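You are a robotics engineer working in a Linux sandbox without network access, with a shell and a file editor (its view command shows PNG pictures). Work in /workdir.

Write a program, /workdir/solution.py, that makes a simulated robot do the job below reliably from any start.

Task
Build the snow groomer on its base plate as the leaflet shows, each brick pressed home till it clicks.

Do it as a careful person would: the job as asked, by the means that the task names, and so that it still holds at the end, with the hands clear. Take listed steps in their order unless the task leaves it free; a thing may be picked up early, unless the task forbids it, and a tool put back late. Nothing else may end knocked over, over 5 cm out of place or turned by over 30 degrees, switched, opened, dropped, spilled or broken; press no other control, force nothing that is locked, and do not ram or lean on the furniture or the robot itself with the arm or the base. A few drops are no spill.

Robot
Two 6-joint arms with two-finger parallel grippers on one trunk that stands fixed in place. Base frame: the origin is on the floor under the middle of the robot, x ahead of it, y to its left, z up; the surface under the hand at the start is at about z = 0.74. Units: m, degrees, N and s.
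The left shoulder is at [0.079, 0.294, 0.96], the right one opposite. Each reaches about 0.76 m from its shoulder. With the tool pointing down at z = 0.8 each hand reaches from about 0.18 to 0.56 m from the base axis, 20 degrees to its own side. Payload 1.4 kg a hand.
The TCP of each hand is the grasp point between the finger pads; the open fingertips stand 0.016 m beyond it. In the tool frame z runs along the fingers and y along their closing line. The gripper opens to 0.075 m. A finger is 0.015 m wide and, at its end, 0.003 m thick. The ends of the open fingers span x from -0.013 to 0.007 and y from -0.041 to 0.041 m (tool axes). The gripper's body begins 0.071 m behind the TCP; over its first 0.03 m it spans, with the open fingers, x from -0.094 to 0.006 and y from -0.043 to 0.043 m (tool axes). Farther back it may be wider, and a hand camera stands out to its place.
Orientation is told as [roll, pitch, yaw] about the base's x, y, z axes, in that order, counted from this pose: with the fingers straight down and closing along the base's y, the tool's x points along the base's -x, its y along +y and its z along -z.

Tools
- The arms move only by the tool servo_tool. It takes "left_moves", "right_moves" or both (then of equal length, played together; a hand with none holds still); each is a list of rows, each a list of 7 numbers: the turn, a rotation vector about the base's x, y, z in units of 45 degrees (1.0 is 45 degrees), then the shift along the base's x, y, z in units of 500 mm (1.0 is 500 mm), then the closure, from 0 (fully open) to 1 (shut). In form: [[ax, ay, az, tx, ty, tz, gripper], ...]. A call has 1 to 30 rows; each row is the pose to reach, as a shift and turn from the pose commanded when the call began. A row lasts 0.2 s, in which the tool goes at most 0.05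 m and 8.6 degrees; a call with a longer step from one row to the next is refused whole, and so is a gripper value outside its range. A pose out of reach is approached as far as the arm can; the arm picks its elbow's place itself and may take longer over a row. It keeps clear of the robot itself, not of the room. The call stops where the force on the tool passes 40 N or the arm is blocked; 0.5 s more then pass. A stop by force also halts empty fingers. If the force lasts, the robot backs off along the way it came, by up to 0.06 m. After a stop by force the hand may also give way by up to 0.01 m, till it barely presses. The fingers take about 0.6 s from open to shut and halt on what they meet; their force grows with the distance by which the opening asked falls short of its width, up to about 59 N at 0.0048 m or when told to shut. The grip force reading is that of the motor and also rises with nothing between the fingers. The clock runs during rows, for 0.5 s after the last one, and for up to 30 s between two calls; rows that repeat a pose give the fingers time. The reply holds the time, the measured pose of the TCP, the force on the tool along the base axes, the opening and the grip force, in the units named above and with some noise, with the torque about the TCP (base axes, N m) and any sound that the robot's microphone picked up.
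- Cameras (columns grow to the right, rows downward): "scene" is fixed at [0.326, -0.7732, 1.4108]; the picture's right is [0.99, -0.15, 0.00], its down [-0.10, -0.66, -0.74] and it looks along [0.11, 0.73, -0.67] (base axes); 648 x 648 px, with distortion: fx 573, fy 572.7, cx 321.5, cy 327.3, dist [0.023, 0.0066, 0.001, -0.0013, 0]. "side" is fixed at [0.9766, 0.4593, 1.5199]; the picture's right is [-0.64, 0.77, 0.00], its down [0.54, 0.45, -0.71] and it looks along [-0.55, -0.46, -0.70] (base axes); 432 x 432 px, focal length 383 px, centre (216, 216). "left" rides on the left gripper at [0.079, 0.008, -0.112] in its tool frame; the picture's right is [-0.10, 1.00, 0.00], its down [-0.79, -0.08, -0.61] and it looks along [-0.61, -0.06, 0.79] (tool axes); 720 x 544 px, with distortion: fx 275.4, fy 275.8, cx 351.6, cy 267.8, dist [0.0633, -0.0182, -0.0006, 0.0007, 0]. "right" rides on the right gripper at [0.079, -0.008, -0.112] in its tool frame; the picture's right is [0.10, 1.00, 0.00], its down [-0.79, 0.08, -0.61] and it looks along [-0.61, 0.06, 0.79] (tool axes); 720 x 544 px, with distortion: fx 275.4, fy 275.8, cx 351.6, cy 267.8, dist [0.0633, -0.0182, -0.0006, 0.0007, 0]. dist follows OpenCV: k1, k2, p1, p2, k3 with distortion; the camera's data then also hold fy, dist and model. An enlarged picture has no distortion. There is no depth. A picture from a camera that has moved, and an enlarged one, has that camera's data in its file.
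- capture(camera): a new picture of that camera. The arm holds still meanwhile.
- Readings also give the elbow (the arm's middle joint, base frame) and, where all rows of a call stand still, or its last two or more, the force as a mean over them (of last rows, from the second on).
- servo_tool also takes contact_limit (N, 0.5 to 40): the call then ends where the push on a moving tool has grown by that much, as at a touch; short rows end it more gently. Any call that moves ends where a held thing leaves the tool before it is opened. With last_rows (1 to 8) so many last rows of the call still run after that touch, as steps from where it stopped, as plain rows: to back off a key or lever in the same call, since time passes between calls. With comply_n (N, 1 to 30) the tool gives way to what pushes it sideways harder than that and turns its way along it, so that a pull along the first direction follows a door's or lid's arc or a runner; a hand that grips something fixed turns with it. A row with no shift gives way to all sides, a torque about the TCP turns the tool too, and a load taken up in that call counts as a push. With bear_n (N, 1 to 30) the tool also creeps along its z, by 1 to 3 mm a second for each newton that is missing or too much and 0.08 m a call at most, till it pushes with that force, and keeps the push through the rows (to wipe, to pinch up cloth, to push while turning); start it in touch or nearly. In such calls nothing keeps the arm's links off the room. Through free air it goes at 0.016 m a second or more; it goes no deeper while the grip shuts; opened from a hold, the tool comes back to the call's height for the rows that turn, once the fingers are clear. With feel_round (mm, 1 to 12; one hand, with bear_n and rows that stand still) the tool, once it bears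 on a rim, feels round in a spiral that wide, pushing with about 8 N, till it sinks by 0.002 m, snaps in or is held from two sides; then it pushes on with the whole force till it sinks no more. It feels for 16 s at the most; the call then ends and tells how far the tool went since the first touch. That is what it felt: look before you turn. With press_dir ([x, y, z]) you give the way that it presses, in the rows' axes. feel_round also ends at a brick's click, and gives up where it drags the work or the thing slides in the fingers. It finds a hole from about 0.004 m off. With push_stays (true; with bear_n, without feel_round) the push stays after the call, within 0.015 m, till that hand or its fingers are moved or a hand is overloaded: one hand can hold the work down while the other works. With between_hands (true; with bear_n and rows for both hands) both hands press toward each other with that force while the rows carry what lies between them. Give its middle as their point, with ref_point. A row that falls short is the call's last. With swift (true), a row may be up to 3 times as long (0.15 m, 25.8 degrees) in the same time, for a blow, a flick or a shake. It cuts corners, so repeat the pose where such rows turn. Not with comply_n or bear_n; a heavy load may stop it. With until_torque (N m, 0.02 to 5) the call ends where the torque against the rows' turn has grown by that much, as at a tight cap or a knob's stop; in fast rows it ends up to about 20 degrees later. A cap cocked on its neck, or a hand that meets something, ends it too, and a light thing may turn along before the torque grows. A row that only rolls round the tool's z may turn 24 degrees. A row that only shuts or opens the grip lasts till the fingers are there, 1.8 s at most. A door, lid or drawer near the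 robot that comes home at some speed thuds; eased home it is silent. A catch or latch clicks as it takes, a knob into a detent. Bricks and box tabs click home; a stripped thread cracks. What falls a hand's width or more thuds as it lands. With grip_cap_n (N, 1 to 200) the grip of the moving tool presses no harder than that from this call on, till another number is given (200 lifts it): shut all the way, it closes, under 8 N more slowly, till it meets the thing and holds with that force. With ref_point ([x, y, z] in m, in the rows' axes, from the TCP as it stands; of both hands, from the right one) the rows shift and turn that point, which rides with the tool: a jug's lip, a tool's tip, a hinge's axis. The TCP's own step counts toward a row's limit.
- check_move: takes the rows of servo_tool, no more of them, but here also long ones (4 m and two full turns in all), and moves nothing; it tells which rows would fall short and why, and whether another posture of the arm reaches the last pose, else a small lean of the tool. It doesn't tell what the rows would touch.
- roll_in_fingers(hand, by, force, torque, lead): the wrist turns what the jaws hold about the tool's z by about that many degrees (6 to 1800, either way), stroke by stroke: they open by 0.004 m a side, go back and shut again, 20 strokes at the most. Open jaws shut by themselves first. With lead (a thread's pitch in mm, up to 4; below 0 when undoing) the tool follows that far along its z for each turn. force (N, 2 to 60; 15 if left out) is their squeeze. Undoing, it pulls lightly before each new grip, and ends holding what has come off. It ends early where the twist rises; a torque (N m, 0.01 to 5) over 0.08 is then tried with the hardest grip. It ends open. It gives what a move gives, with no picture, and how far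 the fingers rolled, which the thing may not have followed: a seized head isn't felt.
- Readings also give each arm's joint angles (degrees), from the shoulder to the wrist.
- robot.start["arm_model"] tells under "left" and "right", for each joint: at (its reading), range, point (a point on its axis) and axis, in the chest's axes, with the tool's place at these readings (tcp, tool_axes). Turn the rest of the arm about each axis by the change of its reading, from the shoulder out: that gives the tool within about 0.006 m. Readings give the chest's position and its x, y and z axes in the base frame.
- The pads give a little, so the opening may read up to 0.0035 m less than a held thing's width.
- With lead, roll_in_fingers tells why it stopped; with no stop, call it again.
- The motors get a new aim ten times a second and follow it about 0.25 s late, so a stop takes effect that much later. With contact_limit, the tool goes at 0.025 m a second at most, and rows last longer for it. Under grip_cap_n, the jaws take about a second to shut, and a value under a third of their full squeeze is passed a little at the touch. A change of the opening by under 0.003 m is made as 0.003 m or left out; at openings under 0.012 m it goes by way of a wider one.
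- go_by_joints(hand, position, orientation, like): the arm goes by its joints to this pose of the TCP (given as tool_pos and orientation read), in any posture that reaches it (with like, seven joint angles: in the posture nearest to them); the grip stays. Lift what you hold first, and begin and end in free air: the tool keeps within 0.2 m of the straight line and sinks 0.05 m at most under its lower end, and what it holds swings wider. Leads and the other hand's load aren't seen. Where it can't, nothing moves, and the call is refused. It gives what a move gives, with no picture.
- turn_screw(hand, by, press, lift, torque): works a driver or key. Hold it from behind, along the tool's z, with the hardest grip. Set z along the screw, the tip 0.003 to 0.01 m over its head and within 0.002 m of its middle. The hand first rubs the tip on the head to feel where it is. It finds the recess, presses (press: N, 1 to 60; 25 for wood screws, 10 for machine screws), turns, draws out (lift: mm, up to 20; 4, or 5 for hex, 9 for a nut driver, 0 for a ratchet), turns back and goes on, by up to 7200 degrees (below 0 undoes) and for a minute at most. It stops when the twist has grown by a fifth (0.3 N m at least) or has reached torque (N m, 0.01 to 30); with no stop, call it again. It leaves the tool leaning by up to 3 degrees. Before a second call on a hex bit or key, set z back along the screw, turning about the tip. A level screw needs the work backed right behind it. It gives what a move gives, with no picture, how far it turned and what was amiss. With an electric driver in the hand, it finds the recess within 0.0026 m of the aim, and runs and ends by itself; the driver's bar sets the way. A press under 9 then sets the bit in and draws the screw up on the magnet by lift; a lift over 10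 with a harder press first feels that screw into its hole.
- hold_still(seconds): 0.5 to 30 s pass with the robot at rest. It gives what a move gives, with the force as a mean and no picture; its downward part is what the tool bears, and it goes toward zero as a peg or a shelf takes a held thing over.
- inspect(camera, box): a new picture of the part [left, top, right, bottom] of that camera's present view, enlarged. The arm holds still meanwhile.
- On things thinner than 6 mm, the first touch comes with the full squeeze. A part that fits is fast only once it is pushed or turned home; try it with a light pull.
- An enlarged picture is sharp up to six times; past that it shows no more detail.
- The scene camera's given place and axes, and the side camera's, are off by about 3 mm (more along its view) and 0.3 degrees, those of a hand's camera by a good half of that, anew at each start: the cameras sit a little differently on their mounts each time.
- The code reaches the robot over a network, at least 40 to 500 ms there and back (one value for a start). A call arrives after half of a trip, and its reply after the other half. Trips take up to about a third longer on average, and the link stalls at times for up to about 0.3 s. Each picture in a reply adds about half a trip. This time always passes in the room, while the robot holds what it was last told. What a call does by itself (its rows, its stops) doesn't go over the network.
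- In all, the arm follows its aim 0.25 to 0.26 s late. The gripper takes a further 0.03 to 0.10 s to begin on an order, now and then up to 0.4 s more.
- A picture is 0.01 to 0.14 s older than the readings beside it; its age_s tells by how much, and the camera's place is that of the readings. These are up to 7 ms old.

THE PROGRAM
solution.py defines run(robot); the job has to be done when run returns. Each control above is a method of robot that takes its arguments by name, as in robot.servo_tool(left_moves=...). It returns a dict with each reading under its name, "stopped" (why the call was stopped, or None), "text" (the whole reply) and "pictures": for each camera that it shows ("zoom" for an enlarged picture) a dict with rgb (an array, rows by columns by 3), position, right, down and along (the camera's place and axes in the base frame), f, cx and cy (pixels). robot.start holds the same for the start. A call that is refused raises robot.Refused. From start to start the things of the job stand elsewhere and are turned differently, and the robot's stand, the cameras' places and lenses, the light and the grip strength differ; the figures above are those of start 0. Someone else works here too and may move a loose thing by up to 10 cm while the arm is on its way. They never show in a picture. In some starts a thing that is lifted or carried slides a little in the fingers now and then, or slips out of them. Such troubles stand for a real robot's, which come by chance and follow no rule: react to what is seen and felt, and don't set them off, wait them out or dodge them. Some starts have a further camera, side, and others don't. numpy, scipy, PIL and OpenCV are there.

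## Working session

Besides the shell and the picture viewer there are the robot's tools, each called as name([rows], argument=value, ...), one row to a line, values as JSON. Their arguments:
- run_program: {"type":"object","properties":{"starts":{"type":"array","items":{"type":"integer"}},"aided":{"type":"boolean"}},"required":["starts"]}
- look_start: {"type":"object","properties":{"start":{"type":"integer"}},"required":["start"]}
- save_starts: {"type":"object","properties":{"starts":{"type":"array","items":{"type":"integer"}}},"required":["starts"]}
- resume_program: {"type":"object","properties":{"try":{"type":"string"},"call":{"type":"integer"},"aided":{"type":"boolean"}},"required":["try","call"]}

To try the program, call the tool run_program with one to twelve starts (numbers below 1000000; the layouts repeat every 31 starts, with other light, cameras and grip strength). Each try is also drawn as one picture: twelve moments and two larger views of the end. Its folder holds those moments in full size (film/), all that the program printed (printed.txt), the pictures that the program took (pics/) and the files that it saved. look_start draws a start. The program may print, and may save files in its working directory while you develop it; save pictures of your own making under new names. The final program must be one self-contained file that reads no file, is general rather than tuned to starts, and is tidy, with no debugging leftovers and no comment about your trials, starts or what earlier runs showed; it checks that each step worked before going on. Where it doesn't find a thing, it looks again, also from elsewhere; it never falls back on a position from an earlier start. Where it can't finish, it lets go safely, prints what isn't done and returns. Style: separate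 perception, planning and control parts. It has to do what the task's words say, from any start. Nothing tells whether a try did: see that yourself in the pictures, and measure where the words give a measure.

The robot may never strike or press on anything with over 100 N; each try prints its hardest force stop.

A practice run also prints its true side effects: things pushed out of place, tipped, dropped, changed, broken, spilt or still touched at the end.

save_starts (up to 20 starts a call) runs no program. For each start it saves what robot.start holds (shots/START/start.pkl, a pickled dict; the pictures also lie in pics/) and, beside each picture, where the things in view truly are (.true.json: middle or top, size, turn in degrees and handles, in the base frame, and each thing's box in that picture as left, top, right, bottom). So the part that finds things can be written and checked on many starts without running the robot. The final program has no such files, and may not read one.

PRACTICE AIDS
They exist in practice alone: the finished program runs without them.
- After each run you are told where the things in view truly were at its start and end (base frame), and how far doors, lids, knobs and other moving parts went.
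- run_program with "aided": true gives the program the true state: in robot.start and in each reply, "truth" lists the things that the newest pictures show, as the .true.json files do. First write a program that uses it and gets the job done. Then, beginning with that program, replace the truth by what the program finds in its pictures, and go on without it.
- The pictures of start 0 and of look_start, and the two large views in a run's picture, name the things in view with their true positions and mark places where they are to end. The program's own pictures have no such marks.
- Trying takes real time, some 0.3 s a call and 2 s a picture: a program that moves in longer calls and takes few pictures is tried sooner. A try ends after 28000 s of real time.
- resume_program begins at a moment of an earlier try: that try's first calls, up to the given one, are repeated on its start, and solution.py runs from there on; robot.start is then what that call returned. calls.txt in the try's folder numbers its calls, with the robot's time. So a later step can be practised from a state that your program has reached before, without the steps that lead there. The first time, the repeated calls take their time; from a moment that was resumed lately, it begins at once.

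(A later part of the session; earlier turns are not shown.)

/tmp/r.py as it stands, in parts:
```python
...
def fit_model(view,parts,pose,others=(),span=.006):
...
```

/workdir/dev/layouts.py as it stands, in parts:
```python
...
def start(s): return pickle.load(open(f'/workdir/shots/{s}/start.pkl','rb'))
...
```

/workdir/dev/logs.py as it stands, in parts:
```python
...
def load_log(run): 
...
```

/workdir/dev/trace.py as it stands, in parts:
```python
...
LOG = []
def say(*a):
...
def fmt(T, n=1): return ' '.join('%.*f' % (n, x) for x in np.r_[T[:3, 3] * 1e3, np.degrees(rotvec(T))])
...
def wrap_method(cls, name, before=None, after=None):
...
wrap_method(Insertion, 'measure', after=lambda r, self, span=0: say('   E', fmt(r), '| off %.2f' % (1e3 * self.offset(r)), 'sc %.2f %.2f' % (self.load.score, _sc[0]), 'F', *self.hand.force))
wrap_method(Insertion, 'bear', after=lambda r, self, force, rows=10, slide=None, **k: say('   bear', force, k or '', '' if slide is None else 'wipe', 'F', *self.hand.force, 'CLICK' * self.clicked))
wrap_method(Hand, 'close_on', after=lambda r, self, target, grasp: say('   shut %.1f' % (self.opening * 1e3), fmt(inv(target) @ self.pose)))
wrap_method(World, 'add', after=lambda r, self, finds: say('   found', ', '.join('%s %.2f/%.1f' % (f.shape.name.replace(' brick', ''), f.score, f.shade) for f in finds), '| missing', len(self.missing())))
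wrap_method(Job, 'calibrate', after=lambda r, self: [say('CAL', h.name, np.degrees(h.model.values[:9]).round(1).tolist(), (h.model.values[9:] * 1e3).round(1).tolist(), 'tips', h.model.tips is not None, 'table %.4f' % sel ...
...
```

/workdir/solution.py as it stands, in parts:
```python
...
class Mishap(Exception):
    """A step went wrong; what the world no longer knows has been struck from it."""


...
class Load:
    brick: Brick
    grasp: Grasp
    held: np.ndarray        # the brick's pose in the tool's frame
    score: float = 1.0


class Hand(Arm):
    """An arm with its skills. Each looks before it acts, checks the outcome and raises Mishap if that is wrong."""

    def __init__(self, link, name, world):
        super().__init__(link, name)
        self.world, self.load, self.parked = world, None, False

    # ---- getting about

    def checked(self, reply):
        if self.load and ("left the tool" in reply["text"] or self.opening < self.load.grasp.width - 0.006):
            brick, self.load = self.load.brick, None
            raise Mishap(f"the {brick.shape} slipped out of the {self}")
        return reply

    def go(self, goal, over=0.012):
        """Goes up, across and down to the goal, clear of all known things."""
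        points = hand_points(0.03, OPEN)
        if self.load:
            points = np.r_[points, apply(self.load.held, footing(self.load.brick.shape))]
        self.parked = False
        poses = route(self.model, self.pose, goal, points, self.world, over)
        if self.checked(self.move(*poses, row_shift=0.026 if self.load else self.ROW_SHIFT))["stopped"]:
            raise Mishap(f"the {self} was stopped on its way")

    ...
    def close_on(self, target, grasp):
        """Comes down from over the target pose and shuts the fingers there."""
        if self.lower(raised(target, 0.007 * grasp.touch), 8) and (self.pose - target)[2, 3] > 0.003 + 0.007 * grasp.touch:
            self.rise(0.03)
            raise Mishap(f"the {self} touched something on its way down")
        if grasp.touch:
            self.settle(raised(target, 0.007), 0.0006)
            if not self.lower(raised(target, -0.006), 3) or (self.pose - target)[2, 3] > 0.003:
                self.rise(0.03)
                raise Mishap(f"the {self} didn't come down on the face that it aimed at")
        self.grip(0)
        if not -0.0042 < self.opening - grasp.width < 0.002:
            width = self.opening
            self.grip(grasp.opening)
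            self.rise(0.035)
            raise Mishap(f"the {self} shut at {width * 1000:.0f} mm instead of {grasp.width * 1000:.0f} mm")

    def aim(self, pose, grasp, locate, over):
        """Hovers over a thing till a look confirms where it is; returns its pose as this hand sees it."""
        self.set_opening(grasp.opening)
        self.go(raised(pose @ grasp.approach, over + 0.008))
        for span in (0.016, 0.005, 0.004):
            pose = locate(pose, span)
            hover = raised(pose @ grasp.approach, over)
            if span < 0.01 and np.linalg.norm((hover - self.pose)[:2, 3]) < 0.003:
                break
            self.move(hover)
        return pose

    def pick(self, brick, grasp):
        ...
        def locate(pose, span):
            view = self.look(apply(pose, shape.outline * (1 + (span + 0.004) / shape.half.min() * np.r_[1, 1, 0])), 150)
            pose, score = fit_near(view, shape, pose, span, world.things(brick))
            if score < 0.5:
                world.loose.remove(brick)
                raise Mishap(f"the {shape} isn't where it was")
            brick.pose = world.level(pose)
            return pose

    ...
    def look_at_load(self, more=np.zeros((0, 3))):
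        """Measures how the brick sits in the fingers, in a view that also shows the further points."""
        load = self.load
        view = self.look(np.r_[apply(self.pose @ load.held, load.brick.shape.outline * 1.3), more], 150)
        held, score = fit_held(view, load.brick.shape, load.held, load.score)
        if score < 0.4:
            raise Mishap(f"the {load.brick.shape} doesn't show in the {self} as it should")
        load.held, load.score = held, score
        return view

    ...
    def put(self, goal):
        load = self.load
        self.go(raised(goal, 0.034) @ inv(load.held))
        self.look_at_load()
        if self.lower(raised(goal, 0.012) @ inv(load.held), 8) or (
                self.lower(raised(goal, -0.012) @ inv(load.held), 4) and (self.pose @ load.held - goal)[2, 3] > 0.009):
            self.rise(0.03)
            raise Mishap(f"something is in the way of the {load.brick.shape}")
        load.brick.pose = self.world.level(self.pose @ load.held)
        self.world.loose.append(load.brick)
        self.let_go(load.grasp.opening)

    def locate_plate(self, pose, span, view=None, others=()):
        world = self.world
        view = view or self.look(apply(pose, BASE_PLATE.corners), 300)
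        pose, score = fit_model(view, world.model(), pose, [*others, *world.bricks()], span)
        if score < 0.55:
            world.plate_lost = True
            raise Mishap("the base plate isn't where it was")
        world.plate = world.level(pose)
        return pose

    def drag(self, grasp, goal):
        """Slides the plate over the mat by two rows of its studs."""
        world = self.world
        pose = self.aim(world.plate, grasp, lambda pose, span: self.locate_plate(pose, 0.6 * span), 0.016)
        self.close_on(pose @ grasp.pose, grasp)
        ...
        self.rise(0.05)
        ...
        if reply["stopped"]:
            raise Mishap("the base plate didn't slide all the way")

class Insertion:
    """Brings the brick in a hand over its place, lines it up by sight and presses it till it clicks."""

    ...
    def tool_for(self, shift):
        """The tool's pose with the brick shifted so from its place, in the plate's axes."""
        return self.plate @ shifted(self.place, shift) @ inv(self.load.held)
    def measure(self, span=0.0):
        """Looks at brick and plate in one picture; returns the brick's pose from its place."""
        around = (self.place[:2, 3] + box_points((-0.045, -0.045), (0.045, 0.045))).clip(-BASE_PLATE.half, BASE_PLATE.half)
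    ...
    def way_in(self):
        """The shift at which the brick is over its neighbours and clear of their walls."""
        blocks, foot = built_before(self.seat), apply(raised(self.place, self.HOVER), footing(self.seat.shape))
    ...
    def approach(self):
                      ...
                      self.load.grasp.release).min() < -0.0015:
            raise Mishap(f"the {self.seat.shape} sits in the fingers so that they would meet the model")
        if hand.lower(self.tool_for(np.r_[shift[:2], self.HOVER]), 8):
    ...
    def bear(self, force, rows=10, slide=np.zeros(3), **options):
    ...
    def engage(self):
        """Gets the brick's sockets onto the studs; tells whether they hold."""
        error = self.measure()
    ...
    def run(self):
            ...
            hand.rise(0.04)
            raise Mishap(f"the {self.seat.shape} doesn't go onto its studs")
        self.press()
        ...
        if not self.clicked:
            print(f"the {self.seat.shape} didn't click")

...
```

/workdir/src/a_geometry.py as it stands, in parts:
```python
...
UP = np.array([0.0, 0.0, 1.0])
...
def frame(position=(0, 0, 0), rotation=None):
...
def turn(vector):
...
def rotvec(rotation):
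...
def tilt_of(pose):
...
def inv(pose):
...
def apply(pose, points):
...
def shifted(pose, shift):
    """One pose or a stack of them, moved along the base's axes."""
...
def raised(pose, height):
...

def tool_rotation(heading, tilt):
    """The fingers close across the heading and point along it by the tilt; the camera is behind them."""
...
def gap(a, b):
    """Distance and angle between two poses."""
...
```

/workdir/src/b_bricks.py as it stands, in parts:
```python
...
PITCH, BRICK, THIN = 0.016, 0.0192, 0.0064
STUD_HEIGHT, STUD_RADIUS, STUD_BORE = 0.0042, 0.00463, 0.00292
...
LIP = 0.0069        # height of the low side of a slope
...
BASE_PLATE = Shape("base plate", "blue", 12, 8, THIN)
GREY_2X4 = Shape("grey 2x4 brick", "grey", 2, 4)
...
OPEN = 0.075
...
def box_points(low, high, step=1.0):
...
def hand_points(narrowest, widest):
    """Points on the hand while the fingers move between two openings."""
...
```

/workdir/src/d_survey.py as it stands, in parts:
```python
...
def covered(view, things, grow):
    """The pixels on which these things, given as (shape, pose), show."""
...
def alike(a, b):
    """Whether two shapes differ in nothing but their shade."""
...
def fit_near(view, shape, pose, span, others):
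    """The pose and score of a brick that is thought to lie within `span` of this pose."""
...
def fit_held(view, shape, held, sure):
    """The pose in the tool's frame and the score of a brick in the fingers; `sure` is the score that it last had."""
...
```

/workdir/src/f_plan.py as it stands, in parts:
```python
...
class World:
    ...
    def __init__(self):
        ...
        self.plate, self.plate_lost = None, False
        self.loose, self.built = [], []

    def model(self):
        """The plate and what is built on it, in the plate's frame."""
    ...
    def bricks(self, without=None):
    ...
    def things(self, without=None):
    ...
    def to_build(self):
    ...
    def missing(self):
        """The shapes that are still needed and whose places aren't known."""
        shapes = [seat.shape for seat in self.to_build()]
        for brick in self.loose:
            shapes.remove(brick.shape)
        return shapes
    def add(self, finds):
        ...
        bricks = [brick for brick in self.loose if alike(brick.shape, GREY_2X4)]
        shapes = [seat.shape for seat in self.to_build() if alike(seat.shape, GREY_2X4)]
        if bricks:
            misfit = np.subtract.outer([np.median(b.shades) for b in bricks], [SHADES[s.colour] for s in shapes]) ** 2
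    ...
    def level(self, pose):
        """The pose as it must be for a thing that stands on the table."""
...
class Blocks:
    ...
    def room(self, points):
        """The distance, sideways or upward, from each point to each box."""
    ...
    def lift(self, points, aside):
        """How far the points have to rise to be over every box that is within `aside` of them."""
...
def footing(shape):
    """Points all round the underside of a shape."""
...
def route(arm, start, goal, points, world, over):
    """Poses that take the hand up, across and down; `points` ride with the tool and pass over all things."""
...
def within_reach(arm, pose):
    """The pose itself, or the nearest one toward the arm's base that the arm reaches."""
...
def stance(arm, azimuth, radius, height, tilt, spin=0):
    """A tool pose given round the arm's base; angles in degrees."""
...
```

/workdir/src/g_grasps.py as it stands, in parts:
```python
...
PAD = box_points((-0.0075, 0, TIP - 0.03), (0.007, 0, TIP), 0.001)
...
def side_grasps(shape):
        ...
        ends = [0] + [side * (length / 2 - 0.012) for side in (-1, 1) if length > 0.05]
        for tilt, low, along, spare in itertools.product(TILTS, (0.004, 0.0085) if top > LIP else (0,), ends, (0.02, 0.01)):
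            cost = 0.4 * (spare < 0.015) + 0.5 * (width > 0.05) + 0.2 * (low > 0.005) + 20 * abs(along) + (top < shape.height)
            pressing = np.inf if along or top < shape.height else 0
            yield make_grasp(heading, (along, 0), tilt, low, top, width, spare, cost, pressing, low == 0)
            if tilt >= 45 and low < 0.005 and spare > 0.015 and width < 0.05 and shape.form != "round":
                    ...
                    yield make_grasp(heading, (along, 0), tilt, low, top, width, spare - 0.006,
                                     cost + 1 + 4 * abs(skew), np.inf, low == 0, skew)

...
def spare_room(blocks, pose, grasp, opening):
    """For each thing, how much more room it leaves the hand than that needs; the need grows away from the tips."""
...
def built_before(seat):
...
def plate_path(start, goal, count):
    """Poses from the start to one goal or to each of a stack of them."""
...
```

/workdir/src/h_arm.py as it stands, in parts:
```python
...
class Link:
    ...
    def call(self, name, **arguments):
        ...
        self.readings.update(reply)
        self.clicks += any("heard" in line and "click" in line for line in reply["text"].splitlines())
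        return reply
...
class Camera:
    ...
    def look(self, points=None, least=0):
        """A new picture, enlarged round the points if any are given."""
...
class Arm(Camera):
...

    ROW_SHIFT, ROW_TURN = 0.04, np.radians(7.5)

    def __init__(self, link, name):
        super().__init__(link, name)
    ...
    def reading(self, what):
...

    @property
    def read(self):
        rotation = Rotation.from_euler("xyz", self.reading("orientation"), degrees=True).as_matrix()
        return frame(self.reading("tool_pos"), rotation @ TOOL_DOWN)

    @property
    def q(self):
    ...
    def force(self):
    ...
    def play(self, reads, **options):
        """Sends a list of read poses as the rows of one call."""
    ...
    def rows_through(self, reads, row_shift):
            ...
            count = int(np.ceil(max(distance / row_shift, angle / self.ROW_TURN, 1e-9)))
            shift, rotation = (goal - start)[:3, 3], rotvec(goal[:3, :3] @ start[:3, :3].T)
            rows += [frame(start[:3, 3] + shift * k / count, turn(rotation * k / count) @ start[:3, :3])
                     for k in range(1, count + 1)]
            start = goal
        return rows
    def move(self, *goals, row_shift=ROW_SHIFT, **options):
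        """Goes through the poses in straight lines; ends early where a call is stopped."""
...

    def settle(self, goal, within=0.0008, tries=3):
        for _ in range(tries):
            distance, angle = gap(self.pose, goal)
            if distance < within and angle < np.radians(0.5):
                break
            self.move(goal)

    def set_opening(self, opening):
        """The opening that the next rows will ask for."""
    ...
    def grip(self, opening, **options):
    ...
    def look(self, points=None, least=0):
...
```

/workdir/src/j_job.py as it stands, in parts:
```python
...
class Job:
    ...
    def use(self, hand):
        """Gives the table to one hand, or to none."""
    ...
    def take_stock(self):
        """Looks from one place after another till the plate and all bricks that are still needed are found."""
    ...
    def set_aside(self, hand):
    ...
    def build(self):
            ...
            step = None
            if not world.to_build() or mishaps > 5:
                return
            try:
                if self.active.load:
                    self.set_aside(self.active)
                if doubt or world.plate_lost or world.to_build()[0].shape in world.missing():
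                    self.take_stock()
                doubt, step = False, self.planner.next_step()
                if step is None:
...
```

View /tmp/m.png

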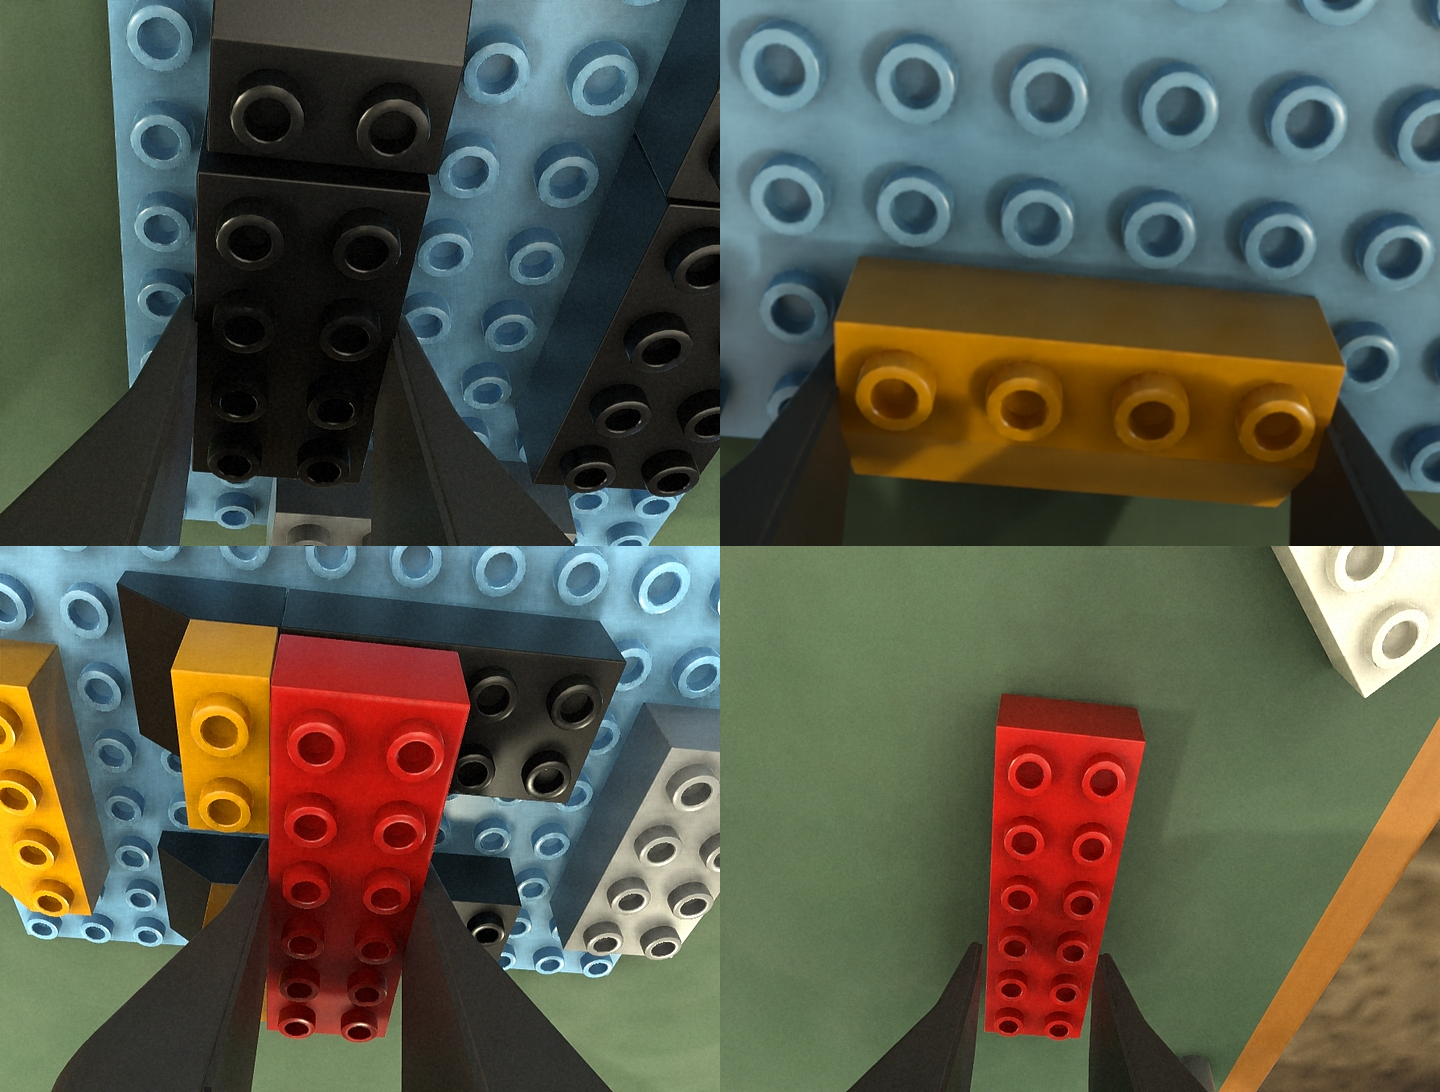

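```bash
cd /workdir
python3 - <<'EOF'
import re
def sub(path, old, new, count=1):
    s=open(path).read(); assert old in s, (path, old); open(path,'w').write(s.replace(old,new,count))
sub('src/h_arm.py','''self.clicks += any("heard" in line and "click" in line for line in reply["text"].splitlines())''',
 '''self.clicks += sum(line.count("click") for line in reply["text"].splitlines() if line.startswith("heard"))''')
sub('src/h_arm.py','''    @property
    def pose(self):''','''    @property
    def torque(self):
        return np.array(self.reading("wrist_torque"))

    @property
    def pose(self):''')
sub('src/h_arm.py','''    def settle(self, goal, within=0.0008, tries=3):
        for _ in range(tries):
            distance, angle = gap(self.pose, goal)
            if distance < within and angle < np.radians(0.5):
                break
            self.move(goal)

''','''    def bear(self, force, rows, **options):
        """Creeps down till it pushes with that force; `rows` are read poses, or their number to stand still."""
        reads = [self.read] * rows if isinstance(rows, int) else rows
        return self.play(reads, bear_n=force, press_dir=(-UP).tolist(), **options)

    def ease(self):
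        """Takes the push off."""
        return self.play([raised(self.read, np.clip(self.force[2], 0, 40) / self.STIFFNESS)])

''')
sub('src/h_arm.py','''    ROW_SHIFT, ROW_TURN = 0.04, np.radians(7.5)
''','''    ROW_SHIFT, ROW_TURN = 0.04, np.radians(7.5)
    STIFFNESS, WRIST_STIFFNESS = 1500, 15       # N/m and N m/rad
''')
sub('src/a_geometry.py','''def tool_rotation(''','''def turned(pose, vector, pivot):
    """The pose turned about an axis through the pivot."""
    return frame(pivot) @ frame(rotation=turn(vector)) @ frame(-pivot) @ pose


def between(a, b, share):
    return frame(a[:3, 3] + share * (b - a)[:3, 3], turn(share * rotvec(b[:3, :3] @ a[:3, :3].T)) @ a[:3, :3])


def tool_rotation(''')
sub('src/h_arm.py','''            shift, rotation = (goal - start)[:3, 3], rotvec(goal[:3, :3] @ start[:3, :3].T)
            rows += [frame(start[:3, 3] + shift * k / count, turn(rotation * k / count) @ start[:3, :3])
                     for k in range(1, count + 1)]
''','''            rows += [between(start, goal, k / count) for k in range(1, count + 1)]
''')
sub('src/g_grasps.py','(0.004, 0.0085) if top > LIP else (0,)','(0.004, 0.0085) if top > LIP else (0.0015,)')
sub('src/g_grasps.py','cost, pressing, low == 0)','cost, pressing, False)')
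sub('src/g_grasps.py','np.inf, low == 0, skew)','np.inf, False, skew)')
sub('src/f_plan.py','''        self.loose, self.built = [], []
''','''        self.loose, self.built, self.in_hand = [], [], None
''')
sub('src/f_plan.py','''        for brick in self.loose:
            shapes.remove(brick.shape)''','''        for brick in filter(None, self.loose + [self.in_hand]):
            shapes.remove(brick.shape)''')
sub('src/f_plan.py','''        shapes = [seat.shape for seat in self.to_build() if alike(seat.shape, GREY_2X4)]
''','''        shapes = [shape for shape in self.missing() + [brick.shape for brick in bricks] if alike(shape, GREY_2X4)]
''')
EOF
grep -n '"heard' -r runs/016_start53/trace.txt | head -2; python3 - <<'EOF'
exec(open('/workdir/dev/load.py').read());exec(open('/workdir/dev/logs.py').read())
L=load_log('016_start53');print([l for l in L[524][2]['text'].split('\n') if 'heard' in l],[k for k in L[524][2] if 'left' not in k])
EOF
cat > src/i_work.py <<'EOF'


# ======================================================================================
# Control: taking, setting down and pressing home
# ======================================================================================

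class Mishap(Exception):
    """A step went wrong; what the world no longer knows has been struck from it."""


@dataclass
class Load:
    brick: Brick
    grasp: Grasp
    held: np.ndarray        # the brick's pose in the tool's frame
    score: float = 1.0


class Hand(Arm):
    """An arm with its skills. Each looks before it acts, checks the outcome and raises Mishap if that is wrong."""

    def __init__(self, link, name, world):
        super().__init__(link, name)
        self.world, self.load, self.parked = world, None, False

    def hold(self, load):
        self.load, self.world.in_hand = load, load and load.brick

    def mounted(self, view):
        view = super().mounted(view)
        if self.load:
            view.hand_mask |= covered(view, [(self.load.brick.shape, view.tool @ self.load.held)], 0.003)
        return view

    # ---- getting about

    def checked(self, reply):
        if self.load and ("left the tool" in reply["text"] or self.opening < self.load.grasp.width - 0.006):
            brick = self.load.brick
            self.hold(None)
            raise Mishap(f"the {brick.shape} slipped out of the {self}")
        return reply

    def go(self, goal, over=0.012):
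        """Goes up, across and down to the goal, clear of all known things."""
        points = hand_points(0.03, OPEN)
        if self.load:
            points = np.r_[points, apply(self.load.held, footing(self.load.brick.shape))]
        self.parked = False
        poses = route(self.model, self.pose, goal, points, self.world, over)
        if self.checked(self.move(*poses, row_shift=0.026 if self.load else self.ROW_SHIFT))["stopped"]:
            raise Mishap(f"the {self} was stopped on its way")

    def park(self):
        if not self.parked:
            self.go(stance(self.model, 25 * np.sign(self.model.base[1]), 0.24, 0.26, 15), 0.04)
            self.parked = True

    def rise(self, height):
        return self.checked(self.move(within_reach(self.model, raised(self.pose, height)), row_shift=0.015))

    def lower(self, goal, short):
        """Goes down to the goal gently; tells whether something held it up by more than `short`."""
        for limit in (10, 18):
            if not self.checked(self.move(goal, row_shift=0.005, contact_limit=limit))["stopped"] or self.force[2] > 6:
                break
        return (self.pose - goal)[2, 3] > short

    # ---- taking

    def aim(self, pose, grasp, locate):
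        """Hovers over a thing till a look confirms where it is; returns its pose as this hand sees it."""
        over = 0.016 if grasp.touch else 0.028
        self.set_opening(grasp.opening)
        self.go(raised(pose @ grasp.approach, over + 0.008))
        for span in (0.016, 0.005, 0.004):
            pose = locate(pose, span)
            hover = raised(pose @ grasp.approach, over)
            if span < 0.01 and np.linalg.norm((hover - self.pose)[:2, 3]) < 0.003:
                break
            self.move(hover)
        return pose

    def straddle(self, pose, grasp, locate):
        """Sets the fingertips down on the face beside two rows of studs; returns the thing's pose then."""
        target = pose @ grasp.approach
        self.move(raised(target, -0.0025), row_shift=0.005)
        for _ in range(6):
            pose = locate(pose, 0.004)
            target = pose @ grasp.approach
            miss = (self.pose - target)[:3, 3]
            if miss[2] < 0.0012 and abs(miss @ target[:3, 1]) < 0.0022 and np.linalg.norm(miss[:2]) < 0.003:
                return pose
            target = shifted(target, miss * [0.3, 0.3, 0])
            self.move(raised(self.pose, 0.01), raised(target, 0.01), raised(target, -0.0025), row_shift=0.005)
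        self.rise(0.03)
        raise Mishap(f"the {self} doesn't get its fingertips down beside the studs")

    def take(self, pose, grasp, locate):
        """Shuts the fingers on a thing that `locate` finds near this pose; returns its pose in the tool's frame."""
        pose = self.aim(pose, grasp, locate)
        if grasp.touch:
            pose = self.straddle(pose, grasp, locate)
        elif self.lower(pose @ grasp.approach, 0.0045):
            self.rise(0.03)
            raise Mishap(f"the {self} touched something on its way down")
        self.grip(0)
        width = self.opening
        if not -0.0042 < width - grasp.width < 0.002:
            self.grip(grasp.opening)
            self.rise(0.035)
            raise Mishap(f"the {self} shut at {width * 1000:.0f} mm instead of {grasp.width * 1000:.0f} mm")
        held = inv(self.pose) @ pose @ grasp.approach @ inv(grasp.pose)
        held[1, 3] = inv(grasp.pose)[1, 3]
        return held

    def pick(self, brick, grasp):
        world, shape = self.world, brick.shape

        def locate(pose, span):
            view = self.look(apply(pose, shape.outline * (1 + (span + 0.004) / shape.half.min() * np.r_[1, 1, 0])), 150)
            pose, score = fit_near(view, shape, pose, span, world.things(brick))
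            if score < 0.45:
                world.loose.remove(brick)
                raise Mishap(f"the {shape} isn't where it was")
            brick.pose = world.level(pose)
            return pose

        held = self.take(brick.pose, grasp, locate)
        world.loose.remove(brick)
        self.hold(Load(brick, grasp, held))
        self.rise(0.03)
        self.look_at_load()

    def look_at_load(self, more=np.zeros((0, 3))):
        """Measures how the brick sits in the fingers, in a view that also shows the further points."""
        load = self.load
        view = self.look(np.r_[apply(self.pose @ load.held, load.brick.shape.outline * 1.3), more], 150)
        held, score = fit_held(view, load.brick.shape, load.held, load.score)
        if score < 0.35:
            raise Mishap(f"the {load.brick.shape} doesn't show in the {self} as it should")
        load.held, load.score = held, score
        return view

    # ---- setting down

    def let_go(self, opening):
        self.hold(None)
        self.ease()
        self.grip(opening)
        self.rise(0.04)

    def put(self, goal):
        load = self.load
        self.go(raised(goal, 0.03) @ inv(load.held))
        self.look_at_load()
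        self.checked(self.move(raised(goal, 0.02) @ inv(load.held)))
        self.checked(self.bear(3, 10))
        if (self.pose @ load.held - goal)[2, 3] > 0.009:
            self.rise(0.03)
            raise Mishap(f"something is in the way of the {load.brick.shape}")
        load.brick.pose = self.world.level(self.pose @ load.held)
        self.world.loose.append(load.brick)
        self.let_go(load.grasp.opening)

    # ---- the plate

    def locate_plate(self, pose, span, view=None, others=()):
        world = self.world
        view = view or self.look(apply(pose, BASE_PLATE.corners), 300)
        pose, score = fit_model(view, world.model(), pose, [*others, *world.bricks()], span)
        if score < (0.5 if span > 0.004 else 0.35):
            world.plate_lost = True
            raise Mishap("the base plate isn't where it was")
        world.plate = world.level(pose)
        return pose

    def drag(self, grasp, goal):
        """Slides the plate over the mat by two rows of its studs."""
        world = self.world
        held = self.take(world.plate, grasp, lambda pose, span: self.locate_plate(pose, 0.6 * span))
        slack = inv(world.plate) @ self.pose @ held
        reply = self.move(*(plate_path(world.plate, goal, 9)[1:] @ slack @ inv(held)), row_shift=0.012)
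        world.plate = world.level(self.pose @ held)
        self.let_go(grasp.opening)
        self.locate_plate(world.plate, 0.008)
        if reply["stopped"]:
            raise Mishap("the base plate didn't slide all the way")


class Insertion:
    """Brings the brick in a hand over its place, lines it up by sight and presses it till it clicks."""

    HOVER = STUD_HEIGHT + 0.003
    FEEL = 8

    def __init__(self, hand, seat, place):
        self.hand, self.world, self.seat, self.place = hand, hand.world, seat, place
        self.load, self.plate = hand.load, hand.world.plate
        self.clicks = hand.link.clicks

    @property
    def clicked(self):
        return self.hand.link.clicks > self.clicks

    def tool_for(self, shift):
        """The tool's pose with the brick shifted so from its place, in the plate's axes."""
        return self.plate @ shifted(self.place, shift) @ inv(self.load.held)

    def measure(self, span=0.003):
        """Looks at brick and plate in one picture; returns the brick's pose from its place."""
        reach = 0.045 if span < 0.004 else 0.1
        around = (self.place[:2, 3] + box_points((-reach, -reach), (reach, reach))).clip(-BASE_PLATE.half, BASE_PLATE.half)
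        view = self.hand.look_at_load(apply(self.plate, np.c_[around, [THIN] * len(around)]))
        brick = view.tool @ self.load.held
        self.plate = self.hand.locate_plate(self.plate, span, view, [(self.seat.shape, brick)])
        return inv(self.plate @ self.place) @ brick

    def offset(self, error):
        """How far, sideways, the worst socket of the brick is from its stud."""
        sockets = self.seat.shape.studs * [1, 1, 0]
        return np.linalg.norm((apply(error, sockets) - sockets)[:, :2], axis=1).max()

    def way_in(self):
        """The shift at which the brick is over its neighbours and clear of their walls."""
        blocks, foot = built_before(self.seat), apply(raised(self.place, self.HOVER), footing(self.seat.shape))
        asides = sorted(box_points((-0.003, -0.003), (0.003, 0.003), 0.0029), key=np.linalg.norm)
        aside = max(asides, key=lambda a: min(blocks.room(foot + np.r_[a, 0]).min().round(4), 0.0028))
        return np.r_[aside, self.HOVER + max(blocks.lift(foot, 0.012), 0)]

    def approach(self):
        hand, shift = self.hand, self.way_in()
        hand.go(self.tool_for(shift + UP * 0.013))
        self.measure(0.009)
        if spare_room(built_before(self.seat), self.place @ inv(self.load.held), self.load.grasp,
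                      self.load.grasp.release).min() < -0.0015:
            raise Mishap(f"the {self.seat.shape} sits in the fingers so that they would meet the model")
        for _ in range(4):
            if shift[2] > self.HOVER + 0.004:
                hand.checked(hand.move(self.tool_for(shift + UP * 0.004), row_shift=0.006))
                self.measure()
            if not hand.lower(self.tool_for(np.r_[shift[:2], self.HOVER]), 0.0045):
                return
            hand.rise(0.012)
            self.measure()
        hand.rise(0.03)
        raise Mishap(f"the {self.seat.shape} touches something on its way in")

    def line_up(self, error):
        """Brings the brick about over its studs. The joints stick, so a small miss is only partly made up for."""
        hand = self.hand
        for _ in range(3):
            askew = self.offset(frame(rotation=error[:3, :3])) > 0.0004 or tilt_of(error) > np.radians(1.2)
            if self.offset(error) < 0.0013 and not askew:
                break
            goal = self.tool_for(UP * np.clip(error[2, 3], self.HOVER - 0.001, self.HOVER + 0.002))
            hand.checked(hand.move(between(hand.pose, goal, 0.75), row_shift=0.006))
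            error = self.measure()

    def on_studs(self, error):
        return self.clicked or error[2, 3] < 0.0034 and self.offset(error) < 0.0007

    def engage(self):
        """Gets the brick's sockets onto the studs; tells whether they hold."""
        hand, error = self.hand, self.measure()
        for _ in range(8):
            self.line_up(error)
            hand.checked(hand.bear(25, 5, feel_round=self.FEEL))
            if self.clicked or self.on_studs(self.measure()):
                return True
            hand.ease()
            hand.rise(0.005)
            error = self.measure()
            if self.on_studs(error):
                return True
        return False

    def press(self):
        """Pushes till it clicks. The arm bends under the push, so the hand turns till it bears on the brick's middle."""
        hand, total = self.hand, np.zeros(3)
        for attempt in range(6):
            if self.clicked:
                break
            middle = (hand.read @ self.load.held)[:3, 3]
            torque = (hand.torque + np.cross(hand.read[:3, 3] - middle, hand.force)) * [1, 1, 0]
            vector = torque / hand.WRIST_STIFFNESS * (attempt > 0)
            hand.checked(hand.bear(30, [turned(hand.read, vector * min(k / 8, 1), middle) for k in range(1, 13)]))
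            total += vector
        if not self.clicked:
            self.measure()
            hand.checked(hand.play([raised(hand.read, -0.001 * k) for k in range(1, 16)]))
        back = turned(hand.read, -total, (hand.read @ self.load.held)[:3, 3])
        hand.play([between(hand.read, raised(back, max(hand.force[2] - 4, 0) / hand.STIFFNESS), k / 3) for k in (1, 2, 3)])

    def tamp(self):
        """Presses on the brick's top with the shut fingertips."""
        hand, shape = self.hand, self.seat.shape
        brick = self.plate @ self.place
        rotation = (brick @ self.load.grasp.pose)[:3, :3]
        tips = PAD @ rotation.T
        tip = tips[tips[:, 2] < tips[:, 2].min() + 0.001].mean(0)
        hand.grip(0)
        along = np.ptp(shape.studs, axis=0) * [0, 0.3, 0]
        for spot in shape.studs.mean(0) + np.outer([0, 1, -1, 0], along):
            if not self.clicked:
                hand.move(frame(apply(brick, spot) + UP * 0.012 - tip, rotation))
                hand.bear(30, 18)
                hand.ease()
                hand.rise(0.015)
        hand.rise(0.02)

    def run(self):
        hand, grasp = self.hand, self.load.grasp
        self.approach()
        if not self.engage():
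            hand.rise(0.04)
            raise Mishap(f"the {self.seat.shape} doesn't go onto its studs")
        self.press()
        wide = spare_room(built_before(self.seat), self.place @ inv(self.load.held), grasp, grasp.opening).min() > 0
        hand.let_go(grasp.opening if wide else grasp.release)
        self.world.built.append(self.seat)
        if not self.clicked:
            self.tamp()
        if not self.clicked:
            print(f"the {self.seat.shape} didn't click")
EOF
python3 - <<'EOF'
def sub(path, old, new, count=1):
    s=open(path).read(); assert old in s, (path, old); open(path,'w').write(s.replace(old,new,count))
sub('/workdir/src/j_job.py','''                if self.active.load:
                    self.set_aside(self.active)
                if doubt or''','''                if self.active.load:
                    if world.plate_lost:
                        self.take_stock()
                    self.set_aside(self.use(next(hand for hand in self.hands if hand.load)))
                if doubt or''')
sub('/workdir/src/j_job.py','mishaps > 5','mishaps > 8')
sub('/workdir/dev/trace.py','''wrap_method(Insertion, 'bear', after=lambda r, self, force, rows=10, slide=None, **k: say('   bear', force, k or '', '' if slide is None else 'wipe', 'F', *self.hand.force, 'CLICK' * self.clicked))
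wrap_method(Hand, 'close_on', after=lambda r, self, target, grasp: say('   shut %.1f' % (self.opening * 1e3), fmt(inv(target) @ self.pose)))
''','''wrap_method(Arm, 'bear', after=lambda r, self, force, rows, **k: force > 5 and say('   bear', force, k.get('feel_round', ''), 'F', *self.force, 'T', *self.torque, 'dt %.1f' % (r['time_s'] - [x[2]['time_s'] for x in LOG[:-1] if 'time_s' in x[2]][-1]), '' if isinstance(rows, int) else 'turn %.1f %.1f' % tuple(np.degrees(rotvec(rows[-1] @ inv(rows[0])))[:2] * 8 / 7)))
wrap_method(Hand, 'take', after=lambda r, self, pose, grasp, locate: say('   shut %.1f' % (self.opening * 1e3), fmt(inv(grasp.pose) @ inv(r))))
wrap_method(Insertion, 'tamp', before=lambda self: say('   TAMP'))
wrap_method(Insertion, 'run', after=lambda r, self: say('   DONE clicks', self.hand.link.clicks - self.clicks, 'q', np.degrees(self.hand.q).round()))
''')
EOF
cat > dev/x_feel.py <<'EOF'
_feel = itertools.cycle([8, 5, 12])
Insertion.FEEL = property(lambda self: next(_feel))
EOF
dev/build.sh dev/trace.py dev/x_feel.py; cat dev/layouts.py | head -20; timeout 500 python3 dev/test_plan.py 1 5 12 20 2>&1 | tail -8 | cut -c1-200
```

```text
['heard: click, click'] ['stopped', 'text', 'time_s', 'right_tool_pos', 'right_orientation', 'right_contact_force', 'right_mean force', 'right_wrist_torque', 'right_opening', 'right_grasp_force', 'right_joint angles', 'right_elbow', "right joints allow a turn about the tool's z of", 'chest position', 'chest axes', 'heard', 'stops so far', 'pictures']
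import pickle,json,numpy as np,cv2
def truth(s):
    T={}
    for c in ('scene','side','left','right'):
        try: th=json.load(open(f'/workdir/shots/{s}/pics/000_{c}.true.json'))['things']
        except FileNotFoundError: continue
        for t in th: T[(t['name'],tuple(t['centre']))]=t
    return list(T.values())
def start(s): return pickle.load(open(f'/workdir/shots/{s}/start.pkl','rb'))
if __name__=='__main__':
    for s in range(31):
        T=truth(s);d=start(s)
        P=np.array([t['centre'][:2] for t in T[1:]]) if 'base' in T[0]['name'] else None
        B=[t for t in T if 'base' not in t['name']];pl=[t for t in T if 'base' in t['name']][0]
        P=np.array([t['centre'][:2] for t in B])
        dl=np.hypot(P[:,0]-.06,P[:,1]-.3);dr=np.hypot(P[:,0]-.06,P[:,1]+.3)
        m=np.minimum(dl,dr);c=pl['centre']
        D=np.linalg.norm(P[:,None]-P[None],axis=2)+np.eye(15)
        print(s,'plate L %.2f R %.2f'%(np.hypot(c[0]-.06,c[1]-.3),np.hypot(c[0]-.06,c[1]+.3)),'far',np.sort(m)[::-1][:5].round(2),'near %.2f'%m.min(),'x %.2f..%.2f y %.2f..%.2f'%(P[:,0].min(),P[:,0].max(),P[:,1].min(),P[:,1].max()),'mind %.3f'%D.min(), 'f',d['pictures']['left']['f'],d['pictures']['left']['rgb'].shape[:2],np.round(d['left_tool_pos'],2),np.round(d['right_tool_pos'],2))
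1 t 4/7 n 21 site r 0.48 moved 0.00 0 [L30] r10 [R0] [R0] [R0] [L10] r35 [R0] [R10] l50 [L10] [L10] [R10S] l30 [L10] r35 [R10] r40 [R10] [L-10] [L-10]
5 t 2/6 n 21 site r 0.47 moved 0.00 0 [L20] [R0] [R0] r50 [R0] [R10] r35 [R0] [R0] l30 [R0] [R10] l0 [R10S] l0 [R0] [R10] r30 [R0] [R20] [R0]
12 t 3/7 n 20 site r 0.44 moved 0.07 -61 DRAGr10s l0 [R0] [R0] [R0] [R0] [R0] [R10] [R-10] l0 [R0] [R0] l0 [R0S] l0 [R0] [R0] [R0] [R-10] [R0]
20 t 3/5 n 19 site r 0.44 moved 0.09 0 r0 DRAGr10s [L0] [R0] [R0] [R20] [R0] r30 [R0] [L0] l30 [R0] [R0] [L-10S] [L0] [R0] [R0] [L0] [L0]
```

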